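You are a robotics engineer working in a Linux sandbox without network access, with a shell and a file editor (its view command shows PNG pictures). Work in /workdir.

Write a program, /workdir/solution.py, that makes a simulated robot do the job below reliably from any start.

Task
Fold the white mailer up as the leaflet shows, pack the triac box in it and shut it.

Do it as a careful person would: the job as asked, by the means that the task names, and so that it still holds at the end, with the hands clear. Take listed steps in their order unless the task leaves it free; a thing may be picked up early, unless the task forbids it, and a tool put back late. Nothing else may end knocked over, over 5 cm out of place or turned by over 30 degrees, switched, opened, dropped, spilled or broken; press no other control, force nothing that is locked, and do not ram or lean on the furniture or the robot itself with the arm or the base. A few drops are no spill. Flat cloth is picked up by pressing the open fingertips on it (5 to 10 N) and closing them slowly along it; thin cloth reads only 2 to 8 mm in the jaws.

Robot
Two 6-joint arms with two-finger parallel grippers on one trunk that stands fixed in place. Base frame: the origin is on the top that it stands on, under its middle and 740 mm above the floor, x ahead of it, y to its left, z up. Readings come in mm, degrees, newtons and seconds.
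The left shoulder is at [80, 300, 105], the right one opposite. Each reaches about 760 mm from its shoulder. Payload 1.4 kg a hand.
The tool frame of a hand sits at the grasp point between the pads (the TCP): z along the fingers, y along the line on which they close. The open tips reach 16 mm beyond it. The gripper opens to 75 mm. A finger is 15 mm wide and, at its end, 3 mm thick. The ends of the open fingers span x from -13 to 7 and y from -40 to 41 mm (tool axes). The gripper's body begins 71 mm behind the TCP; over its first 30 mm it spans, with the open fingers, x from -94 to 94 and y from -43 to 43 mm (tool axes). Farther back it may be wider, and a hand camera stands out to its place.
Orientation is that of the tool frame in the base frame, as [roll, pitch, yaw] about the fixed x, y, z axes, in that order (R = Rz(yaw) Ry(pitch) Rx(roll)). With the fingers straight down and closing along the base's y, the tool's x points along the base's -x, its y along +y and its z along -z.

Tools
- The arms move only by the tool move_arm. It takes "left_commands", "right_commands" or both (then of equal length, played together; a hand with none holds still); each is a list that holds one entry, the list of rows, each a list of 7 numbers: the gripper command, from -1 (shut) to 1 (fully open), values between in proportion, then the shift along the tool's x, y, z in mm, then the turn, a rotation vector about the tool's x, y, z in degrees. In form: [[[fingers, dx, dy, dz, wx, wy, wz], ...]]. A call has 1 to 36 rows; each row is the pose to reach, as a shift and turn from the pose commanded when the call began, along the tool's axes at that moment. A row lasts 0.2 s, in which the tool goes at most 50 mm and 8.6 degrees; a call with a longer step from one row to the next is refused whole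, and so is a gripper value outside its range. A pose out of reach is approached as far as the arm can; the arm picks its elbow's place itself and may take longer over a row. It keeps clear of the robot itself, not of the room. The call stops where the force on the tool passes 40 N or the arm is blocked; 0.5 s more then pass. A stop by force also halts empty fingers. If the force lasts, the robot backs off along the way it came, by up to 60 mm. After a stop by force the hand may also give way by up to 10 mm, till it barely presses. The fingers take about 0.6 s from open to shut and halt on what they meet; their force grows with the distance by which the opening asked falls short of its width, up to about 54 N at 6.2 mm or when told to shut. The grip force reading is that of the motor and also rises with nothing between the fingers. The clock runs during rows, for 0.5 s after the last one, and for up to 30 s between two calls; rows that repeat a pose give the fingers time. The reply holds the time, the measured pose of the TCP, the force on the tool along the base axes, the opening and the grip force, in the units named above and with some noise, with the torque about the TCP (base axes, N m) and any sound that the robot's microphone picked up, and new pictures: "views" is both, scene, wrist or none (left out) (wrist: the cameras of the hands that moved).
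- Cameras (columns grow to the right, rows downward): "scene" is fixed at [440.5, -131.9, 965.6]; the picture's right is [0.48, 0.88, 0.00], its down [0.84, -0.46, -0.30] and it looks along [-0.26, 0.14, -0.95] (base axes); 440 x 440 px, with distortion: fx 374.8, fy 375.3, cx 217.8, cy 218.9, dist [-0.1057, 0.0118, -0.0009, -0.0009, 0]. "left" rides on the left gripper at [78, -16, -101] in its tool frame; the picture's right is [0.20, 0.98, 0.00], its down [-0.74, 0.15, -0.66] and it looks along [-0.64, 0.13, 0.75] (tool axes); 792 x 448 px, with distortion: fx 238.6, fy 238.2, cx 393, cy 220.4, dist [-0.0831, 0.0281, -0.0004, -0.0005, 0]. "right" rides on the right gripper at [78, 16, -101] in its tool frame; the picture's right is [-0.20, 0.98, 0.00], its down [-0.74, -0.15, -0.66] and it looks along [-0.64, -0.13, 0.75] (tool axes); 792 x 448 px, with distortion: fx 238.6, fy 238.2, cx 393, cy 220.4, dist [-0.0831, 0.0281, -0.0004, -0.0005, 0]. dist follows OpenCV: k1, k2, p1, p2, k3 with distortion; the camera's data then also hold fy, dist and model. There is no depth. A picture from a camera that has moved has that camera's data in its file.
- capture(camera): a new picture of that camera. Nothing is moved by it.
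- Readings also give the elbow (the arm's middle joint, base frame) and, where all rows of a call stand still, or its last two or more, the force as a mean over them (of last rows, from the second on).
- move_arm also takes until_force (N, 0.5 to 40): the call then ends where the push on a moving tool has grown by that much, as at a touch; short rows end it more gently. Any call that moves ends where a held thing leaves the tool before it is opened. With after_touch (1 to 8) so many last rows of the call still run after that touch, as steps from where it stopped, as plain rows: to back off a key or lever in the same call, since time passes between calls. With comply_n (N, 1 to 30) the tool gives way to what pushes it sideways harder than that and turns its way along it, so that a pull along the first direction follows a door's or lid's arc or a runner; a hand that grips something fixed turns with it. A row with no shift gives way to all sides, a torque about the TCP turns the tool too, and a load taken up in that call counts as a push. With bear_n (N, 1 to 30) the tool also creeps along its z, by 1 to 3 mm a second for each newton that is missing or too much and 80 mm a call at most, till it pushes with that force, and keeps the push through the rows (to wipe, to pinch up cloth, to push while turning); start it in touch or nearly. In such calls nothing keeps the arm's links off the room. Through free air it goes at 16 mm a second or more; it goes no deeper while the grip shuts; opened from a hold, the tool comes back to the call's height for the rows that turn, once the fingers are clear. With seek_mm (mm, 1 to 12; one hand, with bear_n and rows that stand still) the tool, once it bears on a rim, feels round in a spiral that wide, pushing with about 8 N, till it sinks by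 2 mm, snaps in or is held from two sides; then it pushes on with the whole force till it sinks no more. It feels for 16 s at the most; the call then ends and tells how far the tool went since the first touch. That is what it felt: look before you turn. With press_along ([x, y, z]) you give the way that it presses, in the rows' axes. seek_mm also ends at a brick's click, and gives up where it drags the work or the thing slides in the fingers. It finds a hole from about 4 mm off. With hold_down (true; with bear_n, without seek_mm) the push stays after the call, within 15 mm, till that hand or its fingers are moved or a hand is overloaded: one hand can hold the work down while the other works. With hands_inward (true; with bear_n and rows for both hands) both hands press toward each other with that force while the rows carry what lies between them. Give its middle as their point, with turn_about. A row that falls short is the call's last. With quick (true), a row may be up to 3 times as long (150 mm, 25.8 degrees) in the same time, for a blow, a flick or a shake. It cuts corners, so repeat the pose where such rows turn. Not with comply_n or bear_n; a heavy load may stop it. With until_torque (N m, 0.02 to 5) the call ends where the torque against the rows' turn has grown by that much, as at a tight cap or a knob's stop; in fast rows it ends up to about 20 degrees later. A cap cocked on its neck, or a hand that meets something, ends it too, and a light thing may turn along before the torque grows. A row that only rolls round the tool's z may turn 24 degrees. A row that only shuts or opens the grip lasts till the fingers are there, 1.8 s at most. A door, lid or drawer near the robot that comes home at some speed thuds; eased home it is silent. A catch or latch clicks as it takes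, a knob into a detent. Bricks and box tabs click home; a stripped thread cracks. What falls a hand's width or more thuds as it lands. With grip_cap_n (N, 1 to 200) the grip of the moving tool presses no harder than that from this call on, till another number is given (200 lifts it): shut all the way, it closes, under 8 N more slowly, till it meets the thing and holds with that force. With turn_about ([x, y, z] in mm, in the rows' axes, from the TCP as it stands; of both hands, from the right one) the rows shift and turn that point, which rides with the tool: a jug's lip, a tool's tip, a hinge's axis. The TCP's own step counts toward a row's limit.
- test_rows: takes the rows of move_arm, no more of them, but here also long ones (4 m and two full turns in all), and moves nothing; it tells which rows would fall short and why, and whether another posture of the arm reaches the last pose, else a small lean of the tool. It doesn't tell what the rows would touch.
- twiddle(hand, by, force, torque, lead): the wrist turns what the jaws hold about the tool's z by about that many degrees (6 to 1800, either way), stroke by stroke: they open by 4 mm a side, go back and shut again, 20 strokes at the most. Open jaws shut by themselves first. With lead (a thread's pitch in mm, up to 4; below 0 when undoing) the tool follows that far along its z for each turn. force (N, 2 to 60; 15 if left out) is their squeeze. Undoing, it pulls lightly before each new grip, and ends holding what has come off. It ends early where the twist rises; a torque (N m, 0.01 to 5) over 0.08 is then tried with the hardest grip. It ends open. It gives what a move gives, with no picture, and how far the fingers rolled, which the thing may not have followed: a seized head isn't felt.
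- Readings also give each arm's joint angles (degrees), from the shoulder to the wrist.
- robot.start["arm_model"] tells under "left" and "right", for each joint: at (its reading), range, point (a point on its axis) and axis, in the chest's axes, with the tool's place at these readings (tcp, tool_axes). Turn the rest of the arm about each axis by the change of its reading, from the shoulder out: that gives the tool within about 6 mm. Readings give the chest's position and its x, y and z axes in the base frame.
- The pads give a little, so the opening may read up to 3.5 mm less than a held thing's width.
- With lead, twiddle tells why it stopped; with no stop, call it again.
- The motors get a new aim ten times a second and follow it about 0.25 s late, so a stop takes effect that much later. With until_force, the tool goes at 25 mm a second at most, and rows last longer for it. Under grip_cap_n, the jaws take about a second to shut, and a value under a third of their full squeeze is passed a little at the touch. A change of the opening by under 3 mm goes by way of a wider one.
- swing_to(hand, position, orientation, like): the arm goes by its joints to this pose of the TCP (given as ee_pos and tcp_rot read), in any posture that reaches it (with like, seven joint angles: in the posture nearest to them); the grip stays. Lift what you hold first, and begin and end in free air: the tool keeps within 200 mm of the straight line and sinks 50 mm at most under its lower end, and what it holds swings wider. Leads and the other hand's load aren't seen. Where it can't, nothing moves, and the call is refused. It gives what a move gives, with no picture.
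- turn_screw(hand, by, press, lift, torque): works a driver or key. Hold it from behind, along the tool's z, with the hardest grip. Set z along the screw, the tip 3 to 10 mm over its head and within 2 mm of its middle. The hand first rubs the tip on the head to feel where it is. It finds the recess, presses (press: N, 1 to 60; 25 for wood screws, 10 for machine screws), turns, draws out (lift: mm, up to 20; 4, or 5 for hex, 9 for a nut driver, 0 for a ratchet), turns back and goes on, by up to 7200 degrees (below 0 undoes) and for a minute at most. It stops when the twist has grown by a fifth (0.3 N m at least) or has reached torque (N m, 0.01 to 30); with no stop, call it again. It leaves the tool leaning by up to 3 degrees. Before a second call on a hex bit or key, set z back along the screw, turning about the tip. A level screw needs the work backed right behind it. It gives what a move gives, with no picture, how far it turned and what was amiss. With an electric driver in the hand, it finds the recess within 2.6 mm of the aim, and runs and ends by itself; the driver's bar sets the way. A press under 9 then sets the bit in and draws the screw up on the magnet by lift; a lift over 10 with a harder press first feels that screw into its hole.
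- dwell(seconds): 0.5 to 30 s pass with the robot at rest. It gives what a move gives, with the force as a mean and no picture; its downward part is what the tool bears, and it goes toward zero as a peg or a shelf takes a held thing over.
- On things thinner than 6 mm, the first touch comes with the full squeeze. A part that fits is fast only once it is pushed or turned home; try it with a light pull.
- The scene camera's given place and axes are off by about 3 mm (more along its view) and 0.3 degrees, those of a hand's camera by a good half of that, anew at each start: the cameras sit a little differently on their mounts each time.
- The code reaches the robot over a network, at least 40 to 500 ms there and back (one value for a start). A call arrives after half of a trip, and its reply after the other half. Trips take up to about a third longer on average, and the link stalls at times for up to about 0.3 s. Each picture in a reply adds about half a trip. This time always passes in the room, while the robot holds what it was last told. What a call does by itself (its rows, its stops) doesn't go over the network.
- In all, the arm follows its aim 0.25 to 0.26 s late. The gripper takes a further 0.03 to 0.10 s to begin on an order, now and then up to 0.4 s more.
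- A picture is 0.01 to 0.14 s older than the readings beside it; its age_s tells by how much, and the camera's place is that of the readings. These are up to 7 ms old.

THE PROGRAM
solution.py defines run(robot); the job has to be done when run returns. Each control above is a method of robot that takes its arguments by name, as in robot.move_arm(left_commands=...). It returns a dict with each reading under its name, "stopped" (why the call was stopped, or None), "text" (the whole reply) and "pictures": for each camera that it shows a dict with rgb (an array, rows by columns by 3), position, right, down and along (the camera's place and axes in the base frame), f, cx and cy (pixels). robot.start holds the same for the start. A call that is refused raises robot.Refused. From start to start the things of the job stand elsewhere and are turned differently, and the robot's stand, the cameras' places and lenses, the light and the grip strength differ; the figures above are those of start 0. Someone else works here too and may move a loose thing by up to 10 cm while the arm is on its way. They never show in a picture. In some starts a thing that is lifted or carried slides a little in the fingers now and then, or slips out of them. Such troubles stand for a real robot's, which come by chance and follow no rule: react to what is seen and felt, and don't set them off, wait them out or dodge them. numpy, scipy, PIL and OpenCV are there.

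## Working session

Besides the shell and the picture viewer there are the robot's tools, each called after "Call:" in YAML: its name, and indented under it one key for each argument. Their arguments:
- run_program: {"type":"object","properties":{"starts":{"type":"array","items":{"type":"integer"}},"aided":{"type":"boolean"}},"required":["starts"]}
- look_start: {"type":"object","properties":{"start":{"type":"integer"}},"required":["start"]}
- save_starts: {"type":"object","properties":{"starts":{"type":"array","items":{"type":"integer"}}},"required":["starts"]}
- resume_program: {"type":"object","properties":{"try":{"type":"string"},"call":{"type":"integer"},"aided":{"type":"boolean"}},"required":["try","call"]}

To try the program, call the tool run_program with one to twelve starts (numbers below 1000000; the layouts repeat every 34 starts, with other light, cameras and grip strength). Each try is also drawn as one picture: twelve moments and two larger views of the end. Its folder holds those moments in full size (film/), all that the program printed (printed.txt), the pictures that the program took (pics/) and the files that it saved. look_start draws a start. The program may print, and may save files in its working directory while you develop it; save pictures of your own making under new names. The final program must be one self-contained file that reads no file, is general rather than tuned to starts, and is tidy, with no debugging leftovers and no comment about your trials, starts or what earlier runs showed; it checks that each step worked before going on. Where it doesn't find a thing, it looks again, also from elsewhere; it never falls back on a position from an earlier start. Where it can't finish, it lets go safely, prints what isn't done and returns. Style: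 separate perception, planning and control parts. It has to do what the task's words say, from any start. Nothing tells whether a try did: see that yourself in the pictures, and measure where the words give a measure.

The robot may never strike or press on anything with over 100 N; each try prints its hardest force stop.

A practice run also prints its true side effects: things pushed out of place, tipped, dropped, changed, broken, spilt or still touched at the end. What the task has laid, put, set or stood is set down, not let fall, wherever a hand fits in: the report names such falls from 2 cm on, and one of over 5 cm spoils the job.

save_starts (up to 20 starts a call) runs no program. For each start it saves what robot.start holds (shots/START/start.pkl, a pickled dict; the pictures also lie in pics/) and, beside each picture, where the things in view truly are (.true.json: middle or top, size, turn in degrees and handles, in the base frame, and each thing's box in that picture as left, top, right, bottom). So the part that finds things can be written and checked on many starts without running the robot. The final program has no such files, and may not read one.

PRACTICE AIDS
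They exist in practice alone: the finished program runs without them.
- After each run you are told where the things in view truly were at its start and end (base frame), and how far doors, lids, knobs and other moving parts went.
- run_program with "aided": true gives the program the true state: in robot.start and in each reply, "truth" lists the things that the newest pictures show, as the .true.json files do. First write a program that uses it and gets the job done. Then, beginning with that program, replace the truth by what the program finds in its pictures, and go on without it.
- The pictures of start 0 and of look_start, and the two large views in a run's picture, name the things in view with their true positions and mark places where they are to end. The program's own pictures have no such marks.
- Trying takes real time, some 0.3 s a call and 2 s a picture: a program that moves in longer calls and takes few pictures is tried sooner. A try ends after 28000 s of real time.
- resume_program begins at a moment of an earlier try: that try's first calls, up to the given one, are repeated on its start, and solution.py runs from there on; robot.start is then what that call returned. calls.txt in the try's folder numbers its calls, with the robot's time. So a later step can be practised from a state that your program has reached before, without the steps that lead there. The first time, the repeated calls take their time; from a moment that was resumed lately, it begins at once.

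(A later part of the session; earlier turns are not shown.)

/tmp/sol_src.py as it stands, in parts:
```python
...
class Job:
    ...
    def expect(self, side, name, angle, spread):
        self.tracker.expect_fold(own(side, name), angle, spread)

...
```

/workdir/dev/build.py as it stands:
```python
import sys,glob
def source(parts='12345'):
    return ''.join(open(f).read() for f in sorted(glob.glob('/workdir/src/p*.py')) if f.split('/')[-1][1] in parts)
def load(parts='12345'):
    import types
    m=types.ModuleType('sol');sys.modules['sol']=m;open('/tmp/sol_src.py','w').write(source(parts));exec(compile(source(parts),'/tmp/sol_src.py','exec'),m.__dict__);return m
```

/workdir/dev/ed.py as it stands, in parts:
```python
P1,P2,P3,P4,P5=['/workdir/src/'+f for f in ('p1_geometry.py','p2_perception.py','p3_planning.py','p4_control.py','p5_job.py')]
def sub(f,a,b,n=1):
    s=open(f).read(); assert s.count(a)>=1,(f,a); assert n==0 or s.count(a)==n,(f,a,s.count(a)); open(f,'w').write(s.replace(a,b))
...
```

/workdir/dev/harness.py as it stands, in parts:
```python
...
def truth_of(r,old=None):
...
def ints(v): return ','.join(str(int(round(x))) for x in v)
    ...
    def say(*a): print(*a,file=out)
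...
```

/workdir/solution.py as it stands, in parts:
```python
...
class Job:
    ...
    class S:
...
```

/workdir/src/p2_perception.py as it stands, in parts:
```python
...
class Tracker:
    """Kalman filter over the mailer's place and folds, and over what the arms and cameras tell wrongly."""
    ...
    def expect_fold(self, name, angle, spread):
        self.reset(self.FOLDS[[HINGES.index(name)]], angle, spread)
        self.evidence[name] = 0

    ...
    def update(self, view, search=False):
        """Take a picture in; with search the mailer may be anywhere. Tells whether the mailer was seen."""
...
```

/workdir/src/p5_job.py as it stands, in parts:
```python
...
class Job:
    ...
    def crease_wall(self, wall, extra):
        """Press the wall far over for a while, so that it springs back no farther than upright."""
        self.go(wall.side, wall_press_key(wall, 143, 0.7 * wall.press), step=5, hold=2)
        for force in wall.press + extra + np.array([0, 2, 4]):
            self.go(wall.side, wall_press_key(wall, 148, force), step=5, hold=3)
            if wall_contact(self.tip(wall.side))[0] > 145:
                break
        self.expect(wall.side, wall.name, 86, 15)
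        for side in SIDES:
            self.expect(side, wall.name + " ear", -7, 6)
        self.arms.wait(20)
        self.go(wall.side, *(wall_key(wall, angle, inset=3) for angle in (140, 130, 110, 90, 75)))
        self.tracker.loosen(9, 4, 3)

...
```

```bash
cd /workdir && cat dev/harness.py dev/rp.py dev/ed.py dev/key.py
```

```text
"""Dev only: logs, records and checkpoints round the solution's classes."""
import sys,os,glob,pickle,time,inspect,traceback
import numpy as np
NAME={'floor':'M','front':'F','back':'B','lid':'L','flap':'T'}
for s in ('left','right'):
    for n,k in (('front ear','fe'),('back ear','be'),('outer wall','o'),('wall top','t'),('inner wall','i'),('wing','w')): NAME[s+' '+n]=s[0]+k
TRUE={'front':'front wall','back':'back wall','flap':'tuck flap','left wing':'left lid wing','right wing':'right lid wing'}
def truth_of(r,old=None):
    T={t['name']:t for t in r.get('truth',[])};out=dict(old or {});out['fresh']=set()
    for n in NAME:
        t=T.get('white mailer '+TRUE.get(n,n))
        if t: out[n]=t['now'];out['fresh'].add(n)
    m=T.get('white mailer')
    if m:
        A=[(0,0)];B=[m['centre'][:2]] if m['size'][2]<5 else [];A=A[:len(B)]
        for k,p in (('front wall',(0,-51.5)),('back wall',(0,51.5)),('left outer wall',(-88.1,0)),('right outer wall',(88.1,0))):
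            if 'white mailer '+k in T: A.append(p);B.append(T['white mailer '+k]['pivot'][:2])
        if not A: A=[(0,0)];B=[m['centre'][:2]]
        A=np.array(A,float);B=np.array(B,float);a=A-A.mean(0);b=B-B.mean(0);y0=np.radians(m['yaw'])
        y=np.arctan2((a[:,0]*b[:,1]-a[:,1]*b[:,0]).sum()+1e4*np.sin(y0),(a*b).sum()+1e4*np.cos(y0));c,s=np.cos(y),np.sin(y)
        out['place']=np.r_[B.mean(0)-np.array([[c,-s],[s,c]])@A.mean(0),np.degrees(y)];out['tilt']=m['tilt'];out['fresh'].add('place')
    if 'triac box' in T: out['triac']=T['triac box'];out['fresh'].add('triac')
    return out
def ints(v): return ','.join(str(int(round(x))) for x in v)
def install(S,robot,resume=None,stop=None,verbose=range(20),quiet=()):
    out=open('out.txt','w',buffering=1);st=dict(n=0,truth={},ops=[],step='',seen={},depth=0,pics=0)
    def say(*a): print(*a,file=out)
    S.print=say
    class R:
        Refused=robot.Refused;start=robot.start
        def __getattr__(s,k):
            def f(**kw):
                r=getattr(robot,k)(**kw);st['n']+=1;st['truth']=truth_of(r,st['truth'])
                open('replies.txt','a').write('#%d %s %s %s\n'%(st['n'],st['step'],k,r.get('text','')))
                for l in r.get('text','').split('\n'):
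                    if 'out of reach' in l or l.startswith('heard') or l.startswith('stopped'): say('  !#%d'%st['n'],l.replace('approached as far as the arm can','')[:150])
                return r
            return f
    job=S.Job(R());first=0;st['truth']=truth_of(robot.start)
    if resume:
        d=pickle.load(open(glob.glob('/workdir/runs/%03d_*%s'%(resume[0],resume[2] if len(resume)>2 else ''))[0]+'/ck%02d.pkl'%resume[1],'rb'));first=resume[1]
        job.tracker.__dict__.update(d['tracker']);job.arms.__dict__.update(d['arms']);job.__dict__.update(d['job']);st['n']=d['n'];st['truth']=truth_of(robot.start,d['truth'])
    tr=job.tracker;ops=st['ops'];ops.append(('state',pickle.dumps({k:v for k,v in tr.__dict__.items() if k!='fit'})))
    def changes():
        t=st['truth'];s=''
        for n,k in NAME.items():
            if n in t and abs(t[n]-st['seen'].get(n,0))>1.5: s+=' %s%d'%(k,round(t[n]));st['seen'][n]=t[n]
        if 'place' in t and (abs(t['place']-st['seen'].get('place',0)).max()>2.5 or t['tilt']>3): s+=' @%s t%d'%(ints(t['place']),t['tilt']);st['seen']['place']=t['place']
        return s
    def wrap_op(name):
        f=getattr(S.Tracker,name)
        def g(self,*a,**k):
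            def rel():
                v=a[0];return S.apply(S.invert(self.mailer())@S.posture(v.camera,v.joints+self.joint_error(v.camera)).tool,S.TIP) if name=='update' and v.camera else 0
            st['depth']+=1;r0=name=='update' and rel()
            try: r=f(self,*a,**k)
            finally: st['depth']-=1
            if st['depth']: return r
            if name=='view':
                ops.append((name,(a[0],{k:v for k,v in a[1].items() if k!='rgb'},*a[2:]),st['n'],dict(st['truth']),st['step']))
                import cv2;os.makedirs('views',exist_ok=True);cv2.imwrite('views/%03d.png'%st['n'],a[1]['rgb'][:,:,::-1])
            elif name=='update':
                ops.append((name,k.get('search',False),r));t=st['truth'];fit=getattr(self,'fit',(0,0,0));self.fit=(0,0,0)
                s=' #%d %s%s %s %d/%d/%d'%(st['n'],'SRL'[a[0].camera],'?' if k.get('search') else '','ok' if r else 'NO',fit[0],100*fit[1],100*fit[2])
                if a[0].camera and r: s+=' d%d'%np.linalg.norm(rel()-r0)
                if 'place' in t['fresh']: e=self.place()-t['place'];e[2]=S.wrapped(e[2]);s+=' e'+ints(e)
                elif 'place' not in t:
                    s+=' @'+ints(self.place())
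                    for n,v in self.angles().items():
                        if abs(v-st['seen'].get(n,0))>3: s+=' %s%d'%(NAME[n],round(v));st['seen'][n]=v
                s+=''.join(' %s%+d'%(NAME[n],round(v-t[n]))+'?'*int(self.spreads()[n]>10) for n,v in self.angles().items() if n in t['fresh'] and abs(v-t[n])>5)
                if not (quiet and st['step'] in quiet) or not r: say(s,'|'+changes())
            else: ops.append((name,a,k))
            return r
        setattr(tr,name,g.__get__(tr))
    for n in ('expect_fold','expect_place','loosen','follow_arm','view','update'): wrap_op(n)
    move=job.arms.move
    def logged(side,targets,**k):
        try: move(side,targets,**k)
        finally:
            if st['step'] in verbose:
                t=targets[-1];m=np.array([side,1,1]);Fi=S.invert(job.frame());p=S.apply(Fi@job.arms.tool(side),t.tip);r=job.arms.reply
                who=[f.function for f in inspect.stack()[1:4] if f.function not in ('go','<lambda>')][0]
                say('   %s#%d %s %s e%s F%s w%d'%(who[:9],st['n'],'.RL'[side],ints(p*m),ints((p-S.apply(Fi@t.tool,t.tip))*m),ints(m*(Fi[:3,:3]@r[S.HAND[side]+'_force'])),job.arms.width(side))+changes())
    job.arms.move=logged
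    see=job.see_triac
    def see_logged(cam,guess,reach,*a):
        ops.append(('triac',guess,reach));r=see(cam,guess,reach,*a);t=st['truth'].get('triac')
        say(' #%d triac'%st['n'],'SRL'[cam],r and ints(job.triac),t and ints([*t['centre'],t['yaw']]));return r
    job.see_triac=see_logged
    fe=job.find_edge
    def fe_logged():
        e=fe();say(' edge',e);return e
    job.find_edge=fe_logged
    steps=job.steps();attempt=job.attempt
    def att(name,step):
        i=[n for n,_ in steps].index(name)
        if i<first: return True
        st['step']=i
        pickle.dump(dict(n=st['n'],truth=st['truth'],tracker={k:v for k,v in tr.__dict__.items() if not callable(v) and k!='fit'},arms={k:v for k,v in job.arms.__dict__.items() if k in('command','opening','adrift')},
                         job={k:v for k,v in job.__dict__.items() if k not in('tracker','arms') and not callable(v)}),open('ck%02d.pkl'%i,'wb'))
        pickle.dump(ops,open('ops.pkl','wb'))
        if stop is not None and i>stop: return False
        say('%d %s #%d %s'%(i,name,st['n'],time.strftime('%H:%M')),changes())
        return attempt(name,step)
    job.attempt=att;job.log=say;job.st=st
    return job
def run(S,robot,tries=None,**k):
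    job=install(S,robot,**k)
    if tries: job.TRIES=tries
    try: job.run()
    except Exception: job.log(traceback.format_exc()[-900:])
    finally:
        pickle.dump(job.st['ops'],open('ops.pkl','wb'));t=job.st['truth'];job.log('end #%d'%job.st['n'],time.strftime('%H:%M'),'err',*[ints(10*job.tracker.mean[job.tracker.OFFSET[s]]) for s in (-1,1)])
"""Replay of a run's tracker log with the current source."""
import sys,glob,pickle,os; sys.path.insert(0,'/workdir/dev')
import build; S=build.load(); from sol import *
import harness
from harness import ints,NAME
def folder(run,suffix=''): return sorted(glob.glob('/workdir/runs/%03d_*%s'%(run,suffix)))[0]
def overlay(tr,view,state=None,wanted=None,col=(255,0,0),img=None):
    img=view.picture['rgb'].copy() if img is None else img
    e=tr.outline(view,tr.mean if state is None else state,np.ones(len(NAMES),bool) if wanted is None else wanted)
    for p in e.pixels: cv2.circle(img,tuple(int(x*16) for x in p),14,col,-1,cv2.LINE_AA,4)
    return img
def tint_hidden(view,img):
    img=img.copy();img[view.hidden>0]=(img[view.hidden>0]*0.7+np.array([0,50,0])).astype(np.uint8);return img
def save(imgs,name='/workdir/v/o.png',cols=2,scale=1):
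    h=max(i.shape[0] for i in imgs);w=max(i.shape[1] for i in imgs);rows=-(-len(imgs)//cols);cols=min(cols,len(imgs))
    out=np.zeros((rows*h,cols*w,3),np.uint8)
    for k,i in enumerate(imgs):
        if i.ndim==2: i=np.dstack([np.clip(i*255,0,255).astype(np.uint8)]*3)
        out[k//cols*h:k//cols*h+i.shape[0],k%cols*w:k%cols*w+i.shape[1]]=i
    if scale!=1: out=cv2.resize(out,None,fx=scale,fy=scale,interpolation=cv2.INTER_AREA if scale<1 else cv2.INTER_CUBIC)
    cv2.imwrite(name,out[:,:,::-1])
def replay(d,log=True,until=1e9):
    """yields (kind,n,tracker,view,truth,extra) before each update/triac op and ('done',...) after updates"""
    tr=Tracker();seen={}
    for op in pickle.load(open(d+'/ops.pkl','rb')):
        k=op[0]
        if k=='state': tr.__dict__.update(pickle.loads(op[1]))
        elif k=='view':
            a,n,t,step=op[1:]
            if n>until: return
            view=tr.view(a[0],{**a[1],'rgb':cv2.imread(d+'/views/%03d.png'%n)[:,:,::-1]},*a[2:])
        elif k=='update':
            yield 'update',n,tr,view,t,op[1]
            tr.fit=(0,0,0);r=tr.update(view,search=op[1]);fit=tr.fit
            s=' %s #%d %s%s %s%s %d/%d/%d'%(step,n,'SRL'[view.camera],'?'*op[1],'ok' if r else 'NO','' if r==op[2] else '!',fit[0],100*fit[1],100*fit[2])
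            if 'place' in t['fresh']: e=tr.place()-t['place'];e[2]=wrapped(e[2]);s+=' e'+ints(e)
            s+=''.join(' %s%+d'%(NAME[m],round(v-t[m]))+'?'*int(tr.spreads()[m]>10) for m,v in tr.angles().items() if m in t['fresh'] and abs(v-t[m])>4)
            if log: print(s)
            yield 'done',n,tr,view,t,r
        elif k=='triac': pend=op;  # view follows
        else: getattr(tr,k)(*op[1],**op[2])
        if k=='view' and 'pend' in dir() and pend: yield 'triac',n,tr,view,t,pend[1:];pend=None
if __name__=='__main__':
    want=eval(sys.argv[3]) if len(sys.argv)>3 else [];imgs=[];pre={}
    for kind,n,tr,view,t,x in replay(folder(int(sys.argv[1]),sys.argv[2] if len(sys.argv)>2 else ''),log=not want or len(sys.argv)>4,until=max(want) if want else 1e9):
        if n in want and kind=='update' and n not in pre: pre[n]=overlay(tr,view,col=(255,255,0),img=tint_hidden(view,view.picture['rgb']))
        if n in want and kind=='done': pre[n]=overlay(tr,view,img=pre[n]) if x else pre[n]
    if pre: save(list(pre.values()))
P1,P2,P3,P4,P5=['/workdir/src/'+f for f in ('p1_geometry.py','p2_perception.py','p3_planning.py','p4_control.py','p5_job.py')]
def sub(f,a,b,n=1):
    s=open(f).read(); assert s.count(a)>=1,(f,a); assert n==0 or s.count(a)==n,(f,a,s.count(a)); open(f,'w').write(s.replace(a,b))
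def cut(f,a,b,new):
    s=open(f).read();assert s.count(a)==1,(a,s.count(a));i=s.index(a);j=s.index(b,i) if b else len(s);open(f,'w').write(s[:i]+new+s[j:])
import sys; sys.path.insert(0,'/workdir/dev')
from dry2 import *
def ev(side,place,key,ang={},w=0,quarter=0):
    M=on_table(*place);t=target_of(key,M@on_table(0,0,quarter),side);q=joints_for(side,t.tool);arm=posture(side,q);C=apply(t.tool,cloud(side,w))
    cam=apply(t.tool,[85,16*side,-110.]);PP=panel_poses(ang);L=apply(invert(M),C)
    d=sorted((round(geo.panel_dist(harness.NAME[n].replace('M','base'),PP[n],L)),harness.NAME[n]) for n in NAMES)[:2]
    return 'y%d cam%d J%d post%d %s'%(abs(arm.points[2,1])+40,np.linalg.norm(cam-[70,-300*side,np.clip(cam[2],0,130)]),np.minimum(q-JOINT_LOW,JOINT_HIGH-q).min(),geo.POSTT.query(C)[0].min(),' '.join('%s%d'%(b,a) for a,b in d))
BOX={'front':90,'back':88,'lid':0}
for s in ('left ','right '): BOX.update({s+'front ear':90,s+'back ear':90,s+'outer wall':90,s+'wall top':85,s+'inner wall':95})
WINGS={**BOX,'left wing':100,'right wing':100}
```

```bash
cd /workdir && ./o 46 start6 8 | cut -c1-260
```

```text
05:40
== 046_start6
0#0  @160,140,98 t0
1#19  edge 339.0
2#35  @293,49,-179 t0
3#44  L1 lw2 B87 lbe-11 rbe-11 @291,61,-178 t0 (#83 d18)
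4#84  F89 lfe-18 rfe-18
5#118  @256,-44,-91 t3 lfe94 lbe89 F91 B87 lw2
6#166  ro2 B86 F90 lo91 lfe90 lbe90 !#191 heard: click lt90 li90 @255,-48,-91 t0
7#200  @253,46,-90 t0 rfe92 rbe87 B92 L1 rw1
8#250 
 #252 R ok 182/76/0 d1 e-7,0,0 lo-6 lt-18 li+5
 #255 R ok 150/77/0 d2 e-6,-1,0 lo-6 lt-17 li+5
 move#256 L 42,-51,36 e1,-1,-2 F0,0,-1 w2 ro1 @251,46,-90 t4
 lift#257 R 177,0,5 e3,0,-2 F1,0,0 w0
 lift#258 R 176,0,12 e2,0,-4 F2,1,-2 w0 ro4 rt2
 move#259 L 41,-52,28 e0,-2,3 F4,-2,4 w2 ro10 rt5 ri5
 move#260 L 38,-51,30 e-3,-1,4 F2,0,8 w2
 #261 R ok 168/79/0 d2 e-8,0,0 lo-6 lt-17 li+5
 lift#262 R 171,0,28 e3,7,-3 F2,0,0 w0 ro14 rt12 ri11
 lift#263 R 148,-4,63 e-1,3,2 F1,2,-1 w0 ro41 rt8 ri7
 lift#264 R 120,-6,84 e-2,1,3 F1,1,1 w0 ro64
 lift#265 R 86,-8,89 e-3,-1,2 F1,2,0 w19 rbe89 ro89 rt6 ri5 rw0
 lift#266 R 65,-7,86 e-1,0,5 F6,0,4 w42 rfe94 rbe94 ro91 rt23 ri13
 roll#267 R 52,-3,91 e-3,4,22 F19,-11,19 w55 rfe115 rbe115 ri11 @254,51,-88 t0
 roll#268 R 47,-2,85 e-3,5,29 F18,-11,23 w53 rt7 ri-1
 roll#269 R 47,1,74 e-4,8,33 F13,-10,23 w45 rfe113 rbe113
 roll#270 R 48,2,63 e-6,9,30 F4,-5,16 w37 rfe99 rbe99
 roll#271 R 75,-7,23 e15,0,-3 F1,1,1 w30 rfe92 rbe88 ro72 rt10 ri2
 roll#272 R 77,-10,19 e11,-3,-3 F0,1,1 w28 rfe88 ro78
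 roll#273 R 84,-9,24 e2,-2,3 F1,-2,4 w8 rbe90 ro90 rt7 ri-2
 roll#274 R 83,-8,23 e-1,-1,1 F-3,-1,3 w6 rt3
 roll#275 R 83,-9,23 e-2,-2,1 F1,-1,0 w5 rt6
 roll#276 R 80,-7,25 e-5,0,7 F0,-3,20 w5
 roll#277 R 84,-8,23 e-1,-1,5 F2,-3,3 w5
 roll#279 R 131,-20,97 e1,0,-3 F-1,0,-2 w25 rbe87 ro51 rt9 ri1
 #281 R ok 42/79/0 d5 e-11,-4,0 lo-6 lt-17 li+5 ro+38? rt+73 ri+96
 #283 R ok 103/62/0 d6 e-9,-1,0 lo-5 lt-16 li+5 rt+73 ri+96
 #285 R ok 148/89/0 d1 e-9,-1,0 lt-18 li+5 ro+38?
 #288 R ok 117/64/1 d1 e-8,-1,0 lt-20 rt+73 ri+96
 #290 R ok 83/85/0 d0 e-8,-1,0 lt-20 rt+74 ri+96
Setback at 'fold the right side wall': the right outer wall stands at 51 degrees
 let_#293 L 72,-50,64 e0,-1,-2 F0,-1,0 w16
 let_#299 R 175,-77,185 e0,0,-3 F2,1,-2 w14
Not done: fold the right side wall
end #300 05:35 err 3,2,-2,10,20,3 -2,-2,2,9,1,-3
```

```bash
cd /workdir && cat > /tmp/e.py <<'EOF'
import sys; sys.path.insert(0,'/workdir/dev')
from ed import *
sub(P5,'self.expect(side, wall.name + " ear", -7, 6)','self.expect(side, wall.name + " ear", -13, 6)')
H='/workdir/dev/harness.py'
sub(H,"""    if resume:
        d=pickle.load(open(glob.glob('/workdir/runs/%03d_*%s'%(resume[0],resume[2] if len(resume)>2 else ''))[0]+'/ck%02d.pkl'%resume[1],'rb'));first=resume[1]
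""","""    if not resume and robot.start['clock']>1:
        best=None
        for f in glob.glob('/workdir/runs/*/ck??.pkl'):
            d=pickle.load(open(f,'rb'))
            if 'sig' in d:
                e=np.abs(np.subtract(d['sig'],signature(robot.start))).sum()
                if best is None or e<best[0]: best=e,f
        say('resumed',best[1].split('/')[-2],round(best[0],1));resume=best[1]
    if resume:
        f=resume if isinstance(resume,str) else glob.glob('/workdir/runs/%03d_*%s'%(resume[0],resume[2] if len(resume)>2 else ''))[0]+'/ck%02d.pkl'%resume[1]
        d=pickle.load(open(f,'rb'));first=int(f[-6:-4])
""")
sub(H,"def ints(v)","def signature(r): return [r['clock'],*r['left_ee_pos'],*r['right_ee_pos']]\ndef ints(v)")
sub(H,"st['n']+=1;st['truth']=truth_of(r,st['truth'])","st['n']+=1;st['truth']=truth_of(r,st['truth']);st['sig']=signature(r) if 'left_ee_pos' in r else st.get('sig')")
sub(H,"pickle.dump(dict(n=st['n'],truth","pickle.dump(dict(sig=st.get('sig') or signature(robot.start),n=st['n'],truth")
EOF
python /tmp/e.py && python - <<'EOF'
import sys,pickle; sys.path.insert(0,'/workdir/dev')
import build; S=build.load()
f='/workdir/runs/046_start6/ck08.pkl';d=pickle.load(open(f,'rb'));t=S.Tracker();t.__dict__.update(d['tracker'])
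for n,a in (('outer wall',89.5),('wall top',90),('inner wall',90)): t.expect_fold('left '+n,a,0)
d['tracker']=t.__dict__;pickle.dump(d,open(f,'wb'))
EOF
./mk tries=2 "resume=(46,8,'start6')"; head -c 1500 runs/046_start6/replies.txt; tail -3 runs/046_start6/calls.txt
```

```text
#1 0 capture taken
#2 0 move_arm clock: 7.7
left_ee_pos: [256.9, -12.3, 135.8]
left_tcp_rot: [-173.0, -12.0, -141.6]
left_force: [0.5, 0.0, -0.9]
left_mean force: [1.6, -1.24, 0.81]
left_torque: [0.01, -0.01, -0.01]
left_grip_width: 0.0
left_grasp_force: 39.1
left_joint angles: [45.4, 15.2, 0.0, 88.2, 70.8, 77.4, 85.2]
left_elbow: [122.8, 234.2, 359.7]
right_ee_pos: [398.9, -296.1, 119.0]
right_tcp_rot: [179.6, -1.6, -180.0]
right_force: [-0.9, 0.9, -1.1]
right_mean force: [0.15, -0.26, -0.11]
right_torque: [0.01, 0.01, -0.02]
right_grip_width: 75.0
right_grasp_force: 0.0
right_joint angles: [0.4, 26.6, 0.0, 73.4, 81.7, 89.6, 0.4]
right_elbow: [197.6, -299.6, 342.2]
left joints allow a turn about the tool's z of: [210.0, -30.0]
chest position: [0.0, 0.1, 105.1]
chest axes: [[1.0, 0.0, 0.0], [0.0, 1.0, 0.0], [0.0, 0.0, 1.0]]
#3 0 capture taken
#4 0 move_arm clock: 15.5
left_ee_pos: [257.5, 133.1, 139.8]
left_tcp_rot: [170.8, 27.7, 50.5]
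left_force: [0.7, -0.1, -0.9]
left_mean force: [1.08, -0.64, 0.8]
left_torque: [0.01, 0.01, 0.03]
left_grip_width: 0.0
left_grasp_force: 39.1
left_joint angles: [31.1, -9.8, 0.0, 110.4, 73.5, 61.5, -94.6]
left_elbow: [40.0, 311.6, 367.0]
right_ee_pos: [398.9, -296.1, 119.0]
right_tcp_rot: [179.6, -1.6, -180.0]
right_force: [0.4, -0.5, 0.4]
right_mean force: [0.16, 0.02, 0.23]
right_torque: [-0.03, 0.0, 0.01]
right_grip_width: 75.0
right_grasp_force: 0.0
right_joint angles: [0.4, 26.6, 0.0, 73.4, 81.7, 89.6, 0.4]
right_elbow: [197.6, -299.6, 342298 736.4 s move_arm
299 737.6 s move_arm
300 741.3 s move_arm
```

Call:
resume_program:
  try: "046_start6"
  call: 250
  aided: true

```text
start 6: the program ran to its end; ended at 843 s after 82 calls; force stops 1, the hardest at 41 N; side effects: none; picture: runs/047_start6/film.png
truly, at the start (base frame, mm): white mailer middle [160.0, 140.0, 2.0], turned 98.0 degrees; triac box middle [127.0, 575.0, 14.0], turned -125.0 degrees; white mailer inside top [156.0, 140.0, 3.0], turned 98.0 degrees; white mailer right front ear middle [218.0, 257.0, 2.0], turned to -0.0 degrees (shut 90.0, open 0.0); white mailer front wall middle [235.0, 151.0, 2.0], turned to 0.0 degrees (shut 90.0, open 0.0); white mailer right outer wall middle [144.0, 251.0, 2.0], turned to -0.0 degrees (shut 90.0, open 0.0); white mailer right wall top middle [140.0, 278.0, 2.0], turned to 0.0 degrees (shut 90.0, open 0.0); white mailer right inner wall middle [136.0, 305.0, 2.0], turned to 0.0 degrees (shut 90.0, open 0.0); white mailer left front ear middle [249.0, 45.0, 2.0], turned to -0.0 degrees (shut 90.0, open 0.0); white mailer right back ear middle [71.0, 235.0, 2.0], turned to 0.0 degrees (shut 90.0, open 0.0); white mailer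 left outer wall middle [177.0, 29.0, 2.0], turned to -0.0 degrees (shut 90.0, open 0.0); white mailer left inner wall middle [185.0, -24.0, 2.0], turned to 0.0 degrees (shut 90.0, open 0.0); white mailer back wall middle [85.0, 129.0, 2.0], turned to -0.0 degrees (shut 90.0, open 0.0); white mailer left wall top middle [181.0, 2.0, 2.0], turned to -0.0 degrees (shut 90.0, open 0.0); scrap tray middle [55.0, -495.0, 13.0], turned 88.0 degrees; white mailer left back ear middle [103.0, 23.0, 2.0], turned to 0.0 degrees (shut 90.0, open 0.0)
truly, at the end (base frame, mm): white mailer middle [258.0, -6.0, 2.0], turned -95.0 degrees; triac box middle [127.0, 575.0, 14.0], turned -125.0 degrees; white mailer inside top [262.0, -6.0, 3.0], turned -95.0 degrees; white mailer left inner wall middle [270.0, 129.0, 63.0], turned to 1.1 degrees (shut 90.0, open 0.0); white mailer right lid wing middle [306.0, -104.0, 101.0], turned to -0.1 degrees (shut 90.0, open 0.0); white mailer left lid wing middle [322.0, 83.0, 101.0], turned to 1.3 degrees (shut 90.0, open 0.0); white mailer left wall top middle [268.0, 115.0, 41.0], turned to 6.4 degrees (shut 90.0, open 0.0); white mailer right back ear middle [305.0, -117.0, 24.0], turned to -10.1 degrees (shut 90.0, open 0.0); white mailer right inner wall middle [243.0, -172.0, 2.0], turned to 0.3 degrees (shut 90.0, open 0.0); white mailer right wall top middle [246.0, -145.0, 2.0], turned to 0.6 degrees (shut 90.0, open 0.0); white mailer left outer wall middle [267.0, 98.0, 20.0], turned to 49.6 degrees (shut 90.0, open 0.0); white mailer left back ear middle [296.0, 77.0, 26.0], turned to 88.7 degrees (shut 90.0, open 0.0); white mailer right outer wall middle [248.0, -118.0, 2.0], turned to 0.3 degrees (shut 90.0, open 0.0);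 white mailer left front ear middle [229.0, 83.0, 29.0], turned to 88.1 degrees (shut 90.0, open 0.0); white mailer tuck flap middle [317.0, -11.0, 170.0], turned to 0.0 degrees (shut 90.0, open 0.0); white mailer right front ear middle [186.0, -106.0, 22.0], turned to -16.2 degrees (shut 90.0, open 0.0)
truly, parts that move: white mailer right front ear turns from 90 (shut) to 0 (open) degrees: -0 at the start, -33.6 to -0 on the way, -16.2 at the end; white mailer front wall turns from 90 (shut) to 0 (open) degrees: 0 at the start, 0 to 148 on the way, 75.1 at the end; white mailer right outer wall turns from 90 (shut) to 0 (open) degrees: -0 at the start, -0.1 to 2.1 on the way, 0.3 at the end; white mailer right wall top turns from 90 (shut) to 0 (open) degrees: 0 at the start, 0 to 0.6 on the way, 0.6 at the end; white mailer right inner wall turns from 90 (shut) to 0 (open) degrees: 0 at the start, 0 to 0.3 on the way, 0.3 at the end; white mailer left front ear turns from 90 (shut) to 0 (open) degrees: -0 at the start, -33.6 to 155.5 on the way, 88.1 at the end; white mailer right back ear turns from 90 (shut) to 0 (open) degrees: 0 at the start, -24.1 to 0 on the way, -10.1 at the end; white mailer left outer wall turns from 90 (shut) to 0 (open) degrees: -0 at the start, -0.4 to 92.4 on the way, 49.6 at the end
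```

```bash
cd /workdir && ./o 47 - last | cut -c1-200 | head -50; sed -n '160,170p;245,255p' runs/046_start6/calls.txt; head -5 runs/047_start6/calls.txt
```

```text
06:03
== 047_start6
8#250  F80 B87 lfe93 lbe89 lo50 lt6 rfe-16 rbe-10 @261,-6,-94 t0
 #252 R NO 63/26/14 e-16,53,4 F+10 lo+40 lt+84 li+89 rfe+106
 #252 R? NO 9/4/58 e-16,53,4 F+10 lo+40 lt+84 li+89 rfe+106
 #256 R NO 36/13/12 e-16,53,4 F+10 lo+40 lt+84 li+89 rfe+106
 #256 R? ok 107/42/0 d61 e12,4,0 F+10 lo+40 lt+83 li+89 rfe+107
 #259 R NO 128/39/0 e12,4,0 F+10 lo+40 lt+83 li+89 rfe+107 rbe+96
 #259 R? NO 48/15/43 e12,4,0 F+10 lo+40 lt+83 li+89 rfe+107 rbe+96
 #261 R NO 92/36/3 e12,4,0 F+10 lo+40 lt+83 li+89 rfe+107 rbe+96
 #261 R? NO 0/0/0 e12,4,0 F+10 lo+40 lt+83 li+89 rfe+107 rbe+96
 #263 R ok 130/47/0 d8 e9,-1,0 F+10 lo+40 lt+84 li+89 rbe+95
 #266 R NO 81/34/0 e9,-1,0 F+10 lo+40 lt+84 li+89 rfe+107
 #266 R? NO 0/0/0 e9,-1,0 F+10 lo+40 lt+84 li+89 rfe+107
 #269 R NO 106/39/4 e9,-1,0 F+10 lo+40 lt+84 li+89 rfe+107
 #269 R? ok 111/40/3 d1 e9,-1,0 F+10 lo+40 lt+84 li+89 rfe+107
 #271 R NO 76/38/2 e9,-1,0 F+10 lo+40 lt+84 li+89 rfe+107
 #271 R? NO 0/0/0 e9,-1,0 F+10 lo+40 lt+84 li+89 rfe+107
 #273 R ok 127/44/0 d4 e8,-2,0 F+11 lo+40 lt+83 li+89 rbe+95
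 #275 R NO 83/35/0 e8,-2,0 F+11 lo+40 lt+83 li+89 rfe+107
 #275 R? NO 0/0/0 e8,-2,0 F+11 lo+40 lt+83 li+89 rfe+107
 #278 R ok 111/45/1 d1 e8,-2,0 F+11 lo+40 lt+83 li+89 rfe+107
 #280 R NO 77/38/3 e8,-2,0 F+11 lo+40 lt+83 li+89 rfe+107
 #280 R? NO 0/0/0 e8,-2,0 F+11 lo+40 lt+83 li+89 rfe+107
 #282 R ok 132/46/0 d3 e7,-2,0 F+11 lo+40 lt+84 li+89 rbe+94
 #284 R NO 83/34/0 e7,-2,0 F+11 lo+40 lt+84 li+89 rfe+107
 #284 R? NO 0/0/0 e7,-2,0 F+11 lo+40 lt+84 li+89 rfe+107
 #287 R ok 116/47/1 d1 e7,-2,0 F+11 lo+40 lt+84 li+89 rfe+107
 #289 R NO 79/38/3 e7,-2,0 F+11 lo+40 lt+84 li+89 rfe+107
 #289 R? NO 26/12/47 e7,-2,0 F+11 lo+40 lt+84 li+89 rfe+107
 #291 R NO 93/38/0 e7,-2,0 F+11 lo+40 lt+84 li+89 rfe+107 rbe+94 ri-5
 #291 R? NO 21/6/40 e7,-2,0 F+11 lo+40 lt+84 li+89 rfe+107 rbe+94 ri-5
 #292 S NO 50/35/0 e7,-2,0 F+11 lo+40 lt+84 li+89 rfe+107 rbe+94 ri-5
 #292 S? NO 53/38/0 e7,-2,0 F+11 lo+40 lt+84 li+89 rfe+107 rbe+94 ri-5
 move#293 L 71,-68,79 e-18,12,41 F-1,1,0 w0
 get_#294 R 147,19,33 e-27,19,26 F0,1,-1 w0
 get_#295 R 148,17,40 e-26,17,24 F0,0,-1 w0
 move#296 L 68,-67,67 e-21,13,42 F0,0,0 w0
 move#297 L 71,-70,59 e-18,10,33 F0,-1,5 w0 F77
 #298 R ok 121/43/0 d7 e3,-1,-1 F+14 lo+40 lt+83 li+89 rfe+107 rbe+94
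 rais#299 R 143,9,61 e-25,16,29 F0,0,1 w0
 rais#300 R 125,6,98 e-25,13,37 F1,0,1 w0
 rais#301 R 101,6,122 e-21,13,42 F1,3,1 w0
 rais#302 R 70,4,128 e-19,11,41 F0,0,1 w26
 rais#303 R 50,2,116 e-17,9,35 F-1,1,-1 w53
 roll#304 R 40,-2,92 e-15,5,23 F0,0,1 w62
Setback at 'fold the right side wall': the inner wall does not roll over
 let_#307 L 112,-56,154 e3,5,38 F-2,-1,-2 w14 F75 lfe88 @258,-6,-95 t0
 let_#311 R 67,-8,156 e-12,11,40 F-2,0,0 w75
 #315 R ok 99/45/0 d7 e1,2,0 F+14 lt+84 li+89 rfe+107 rbe+94 ro+50? rt+9
160 431.8 s capture
161 437.1 s move_arm
162 439.5 s move_arm
163 441.3 s move_arm
164 444.7 s move_arm
165 447.1 s move_arm
166 447.2 s capture
167 450.9 s move_arm
168 451.0 s capture
169 457.7 s move_arm
170 457.8 s capture
245 625.6 s move_arm
246 628.0 s move_arm
247 629.8 s move_arm
248 633.3 s move_arm
249 635.9 s move_arm
250 636.0 s capture
251 639.7 s move_arm
252 639.8 s capture
253 646.5 s move_arm
254 650.3 s move_arm
255 650.4 s capture
1 0.1 s capture
2 7.7 s move_arm
3 7.8 s capture
4 15.4 s move_arm
5 15.5 s capture
```

View /workdir/runs/047_start6/film.png

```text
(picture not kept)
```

```bash
cd /workdir && ./mk tries=2
```

```text
(no output)
```

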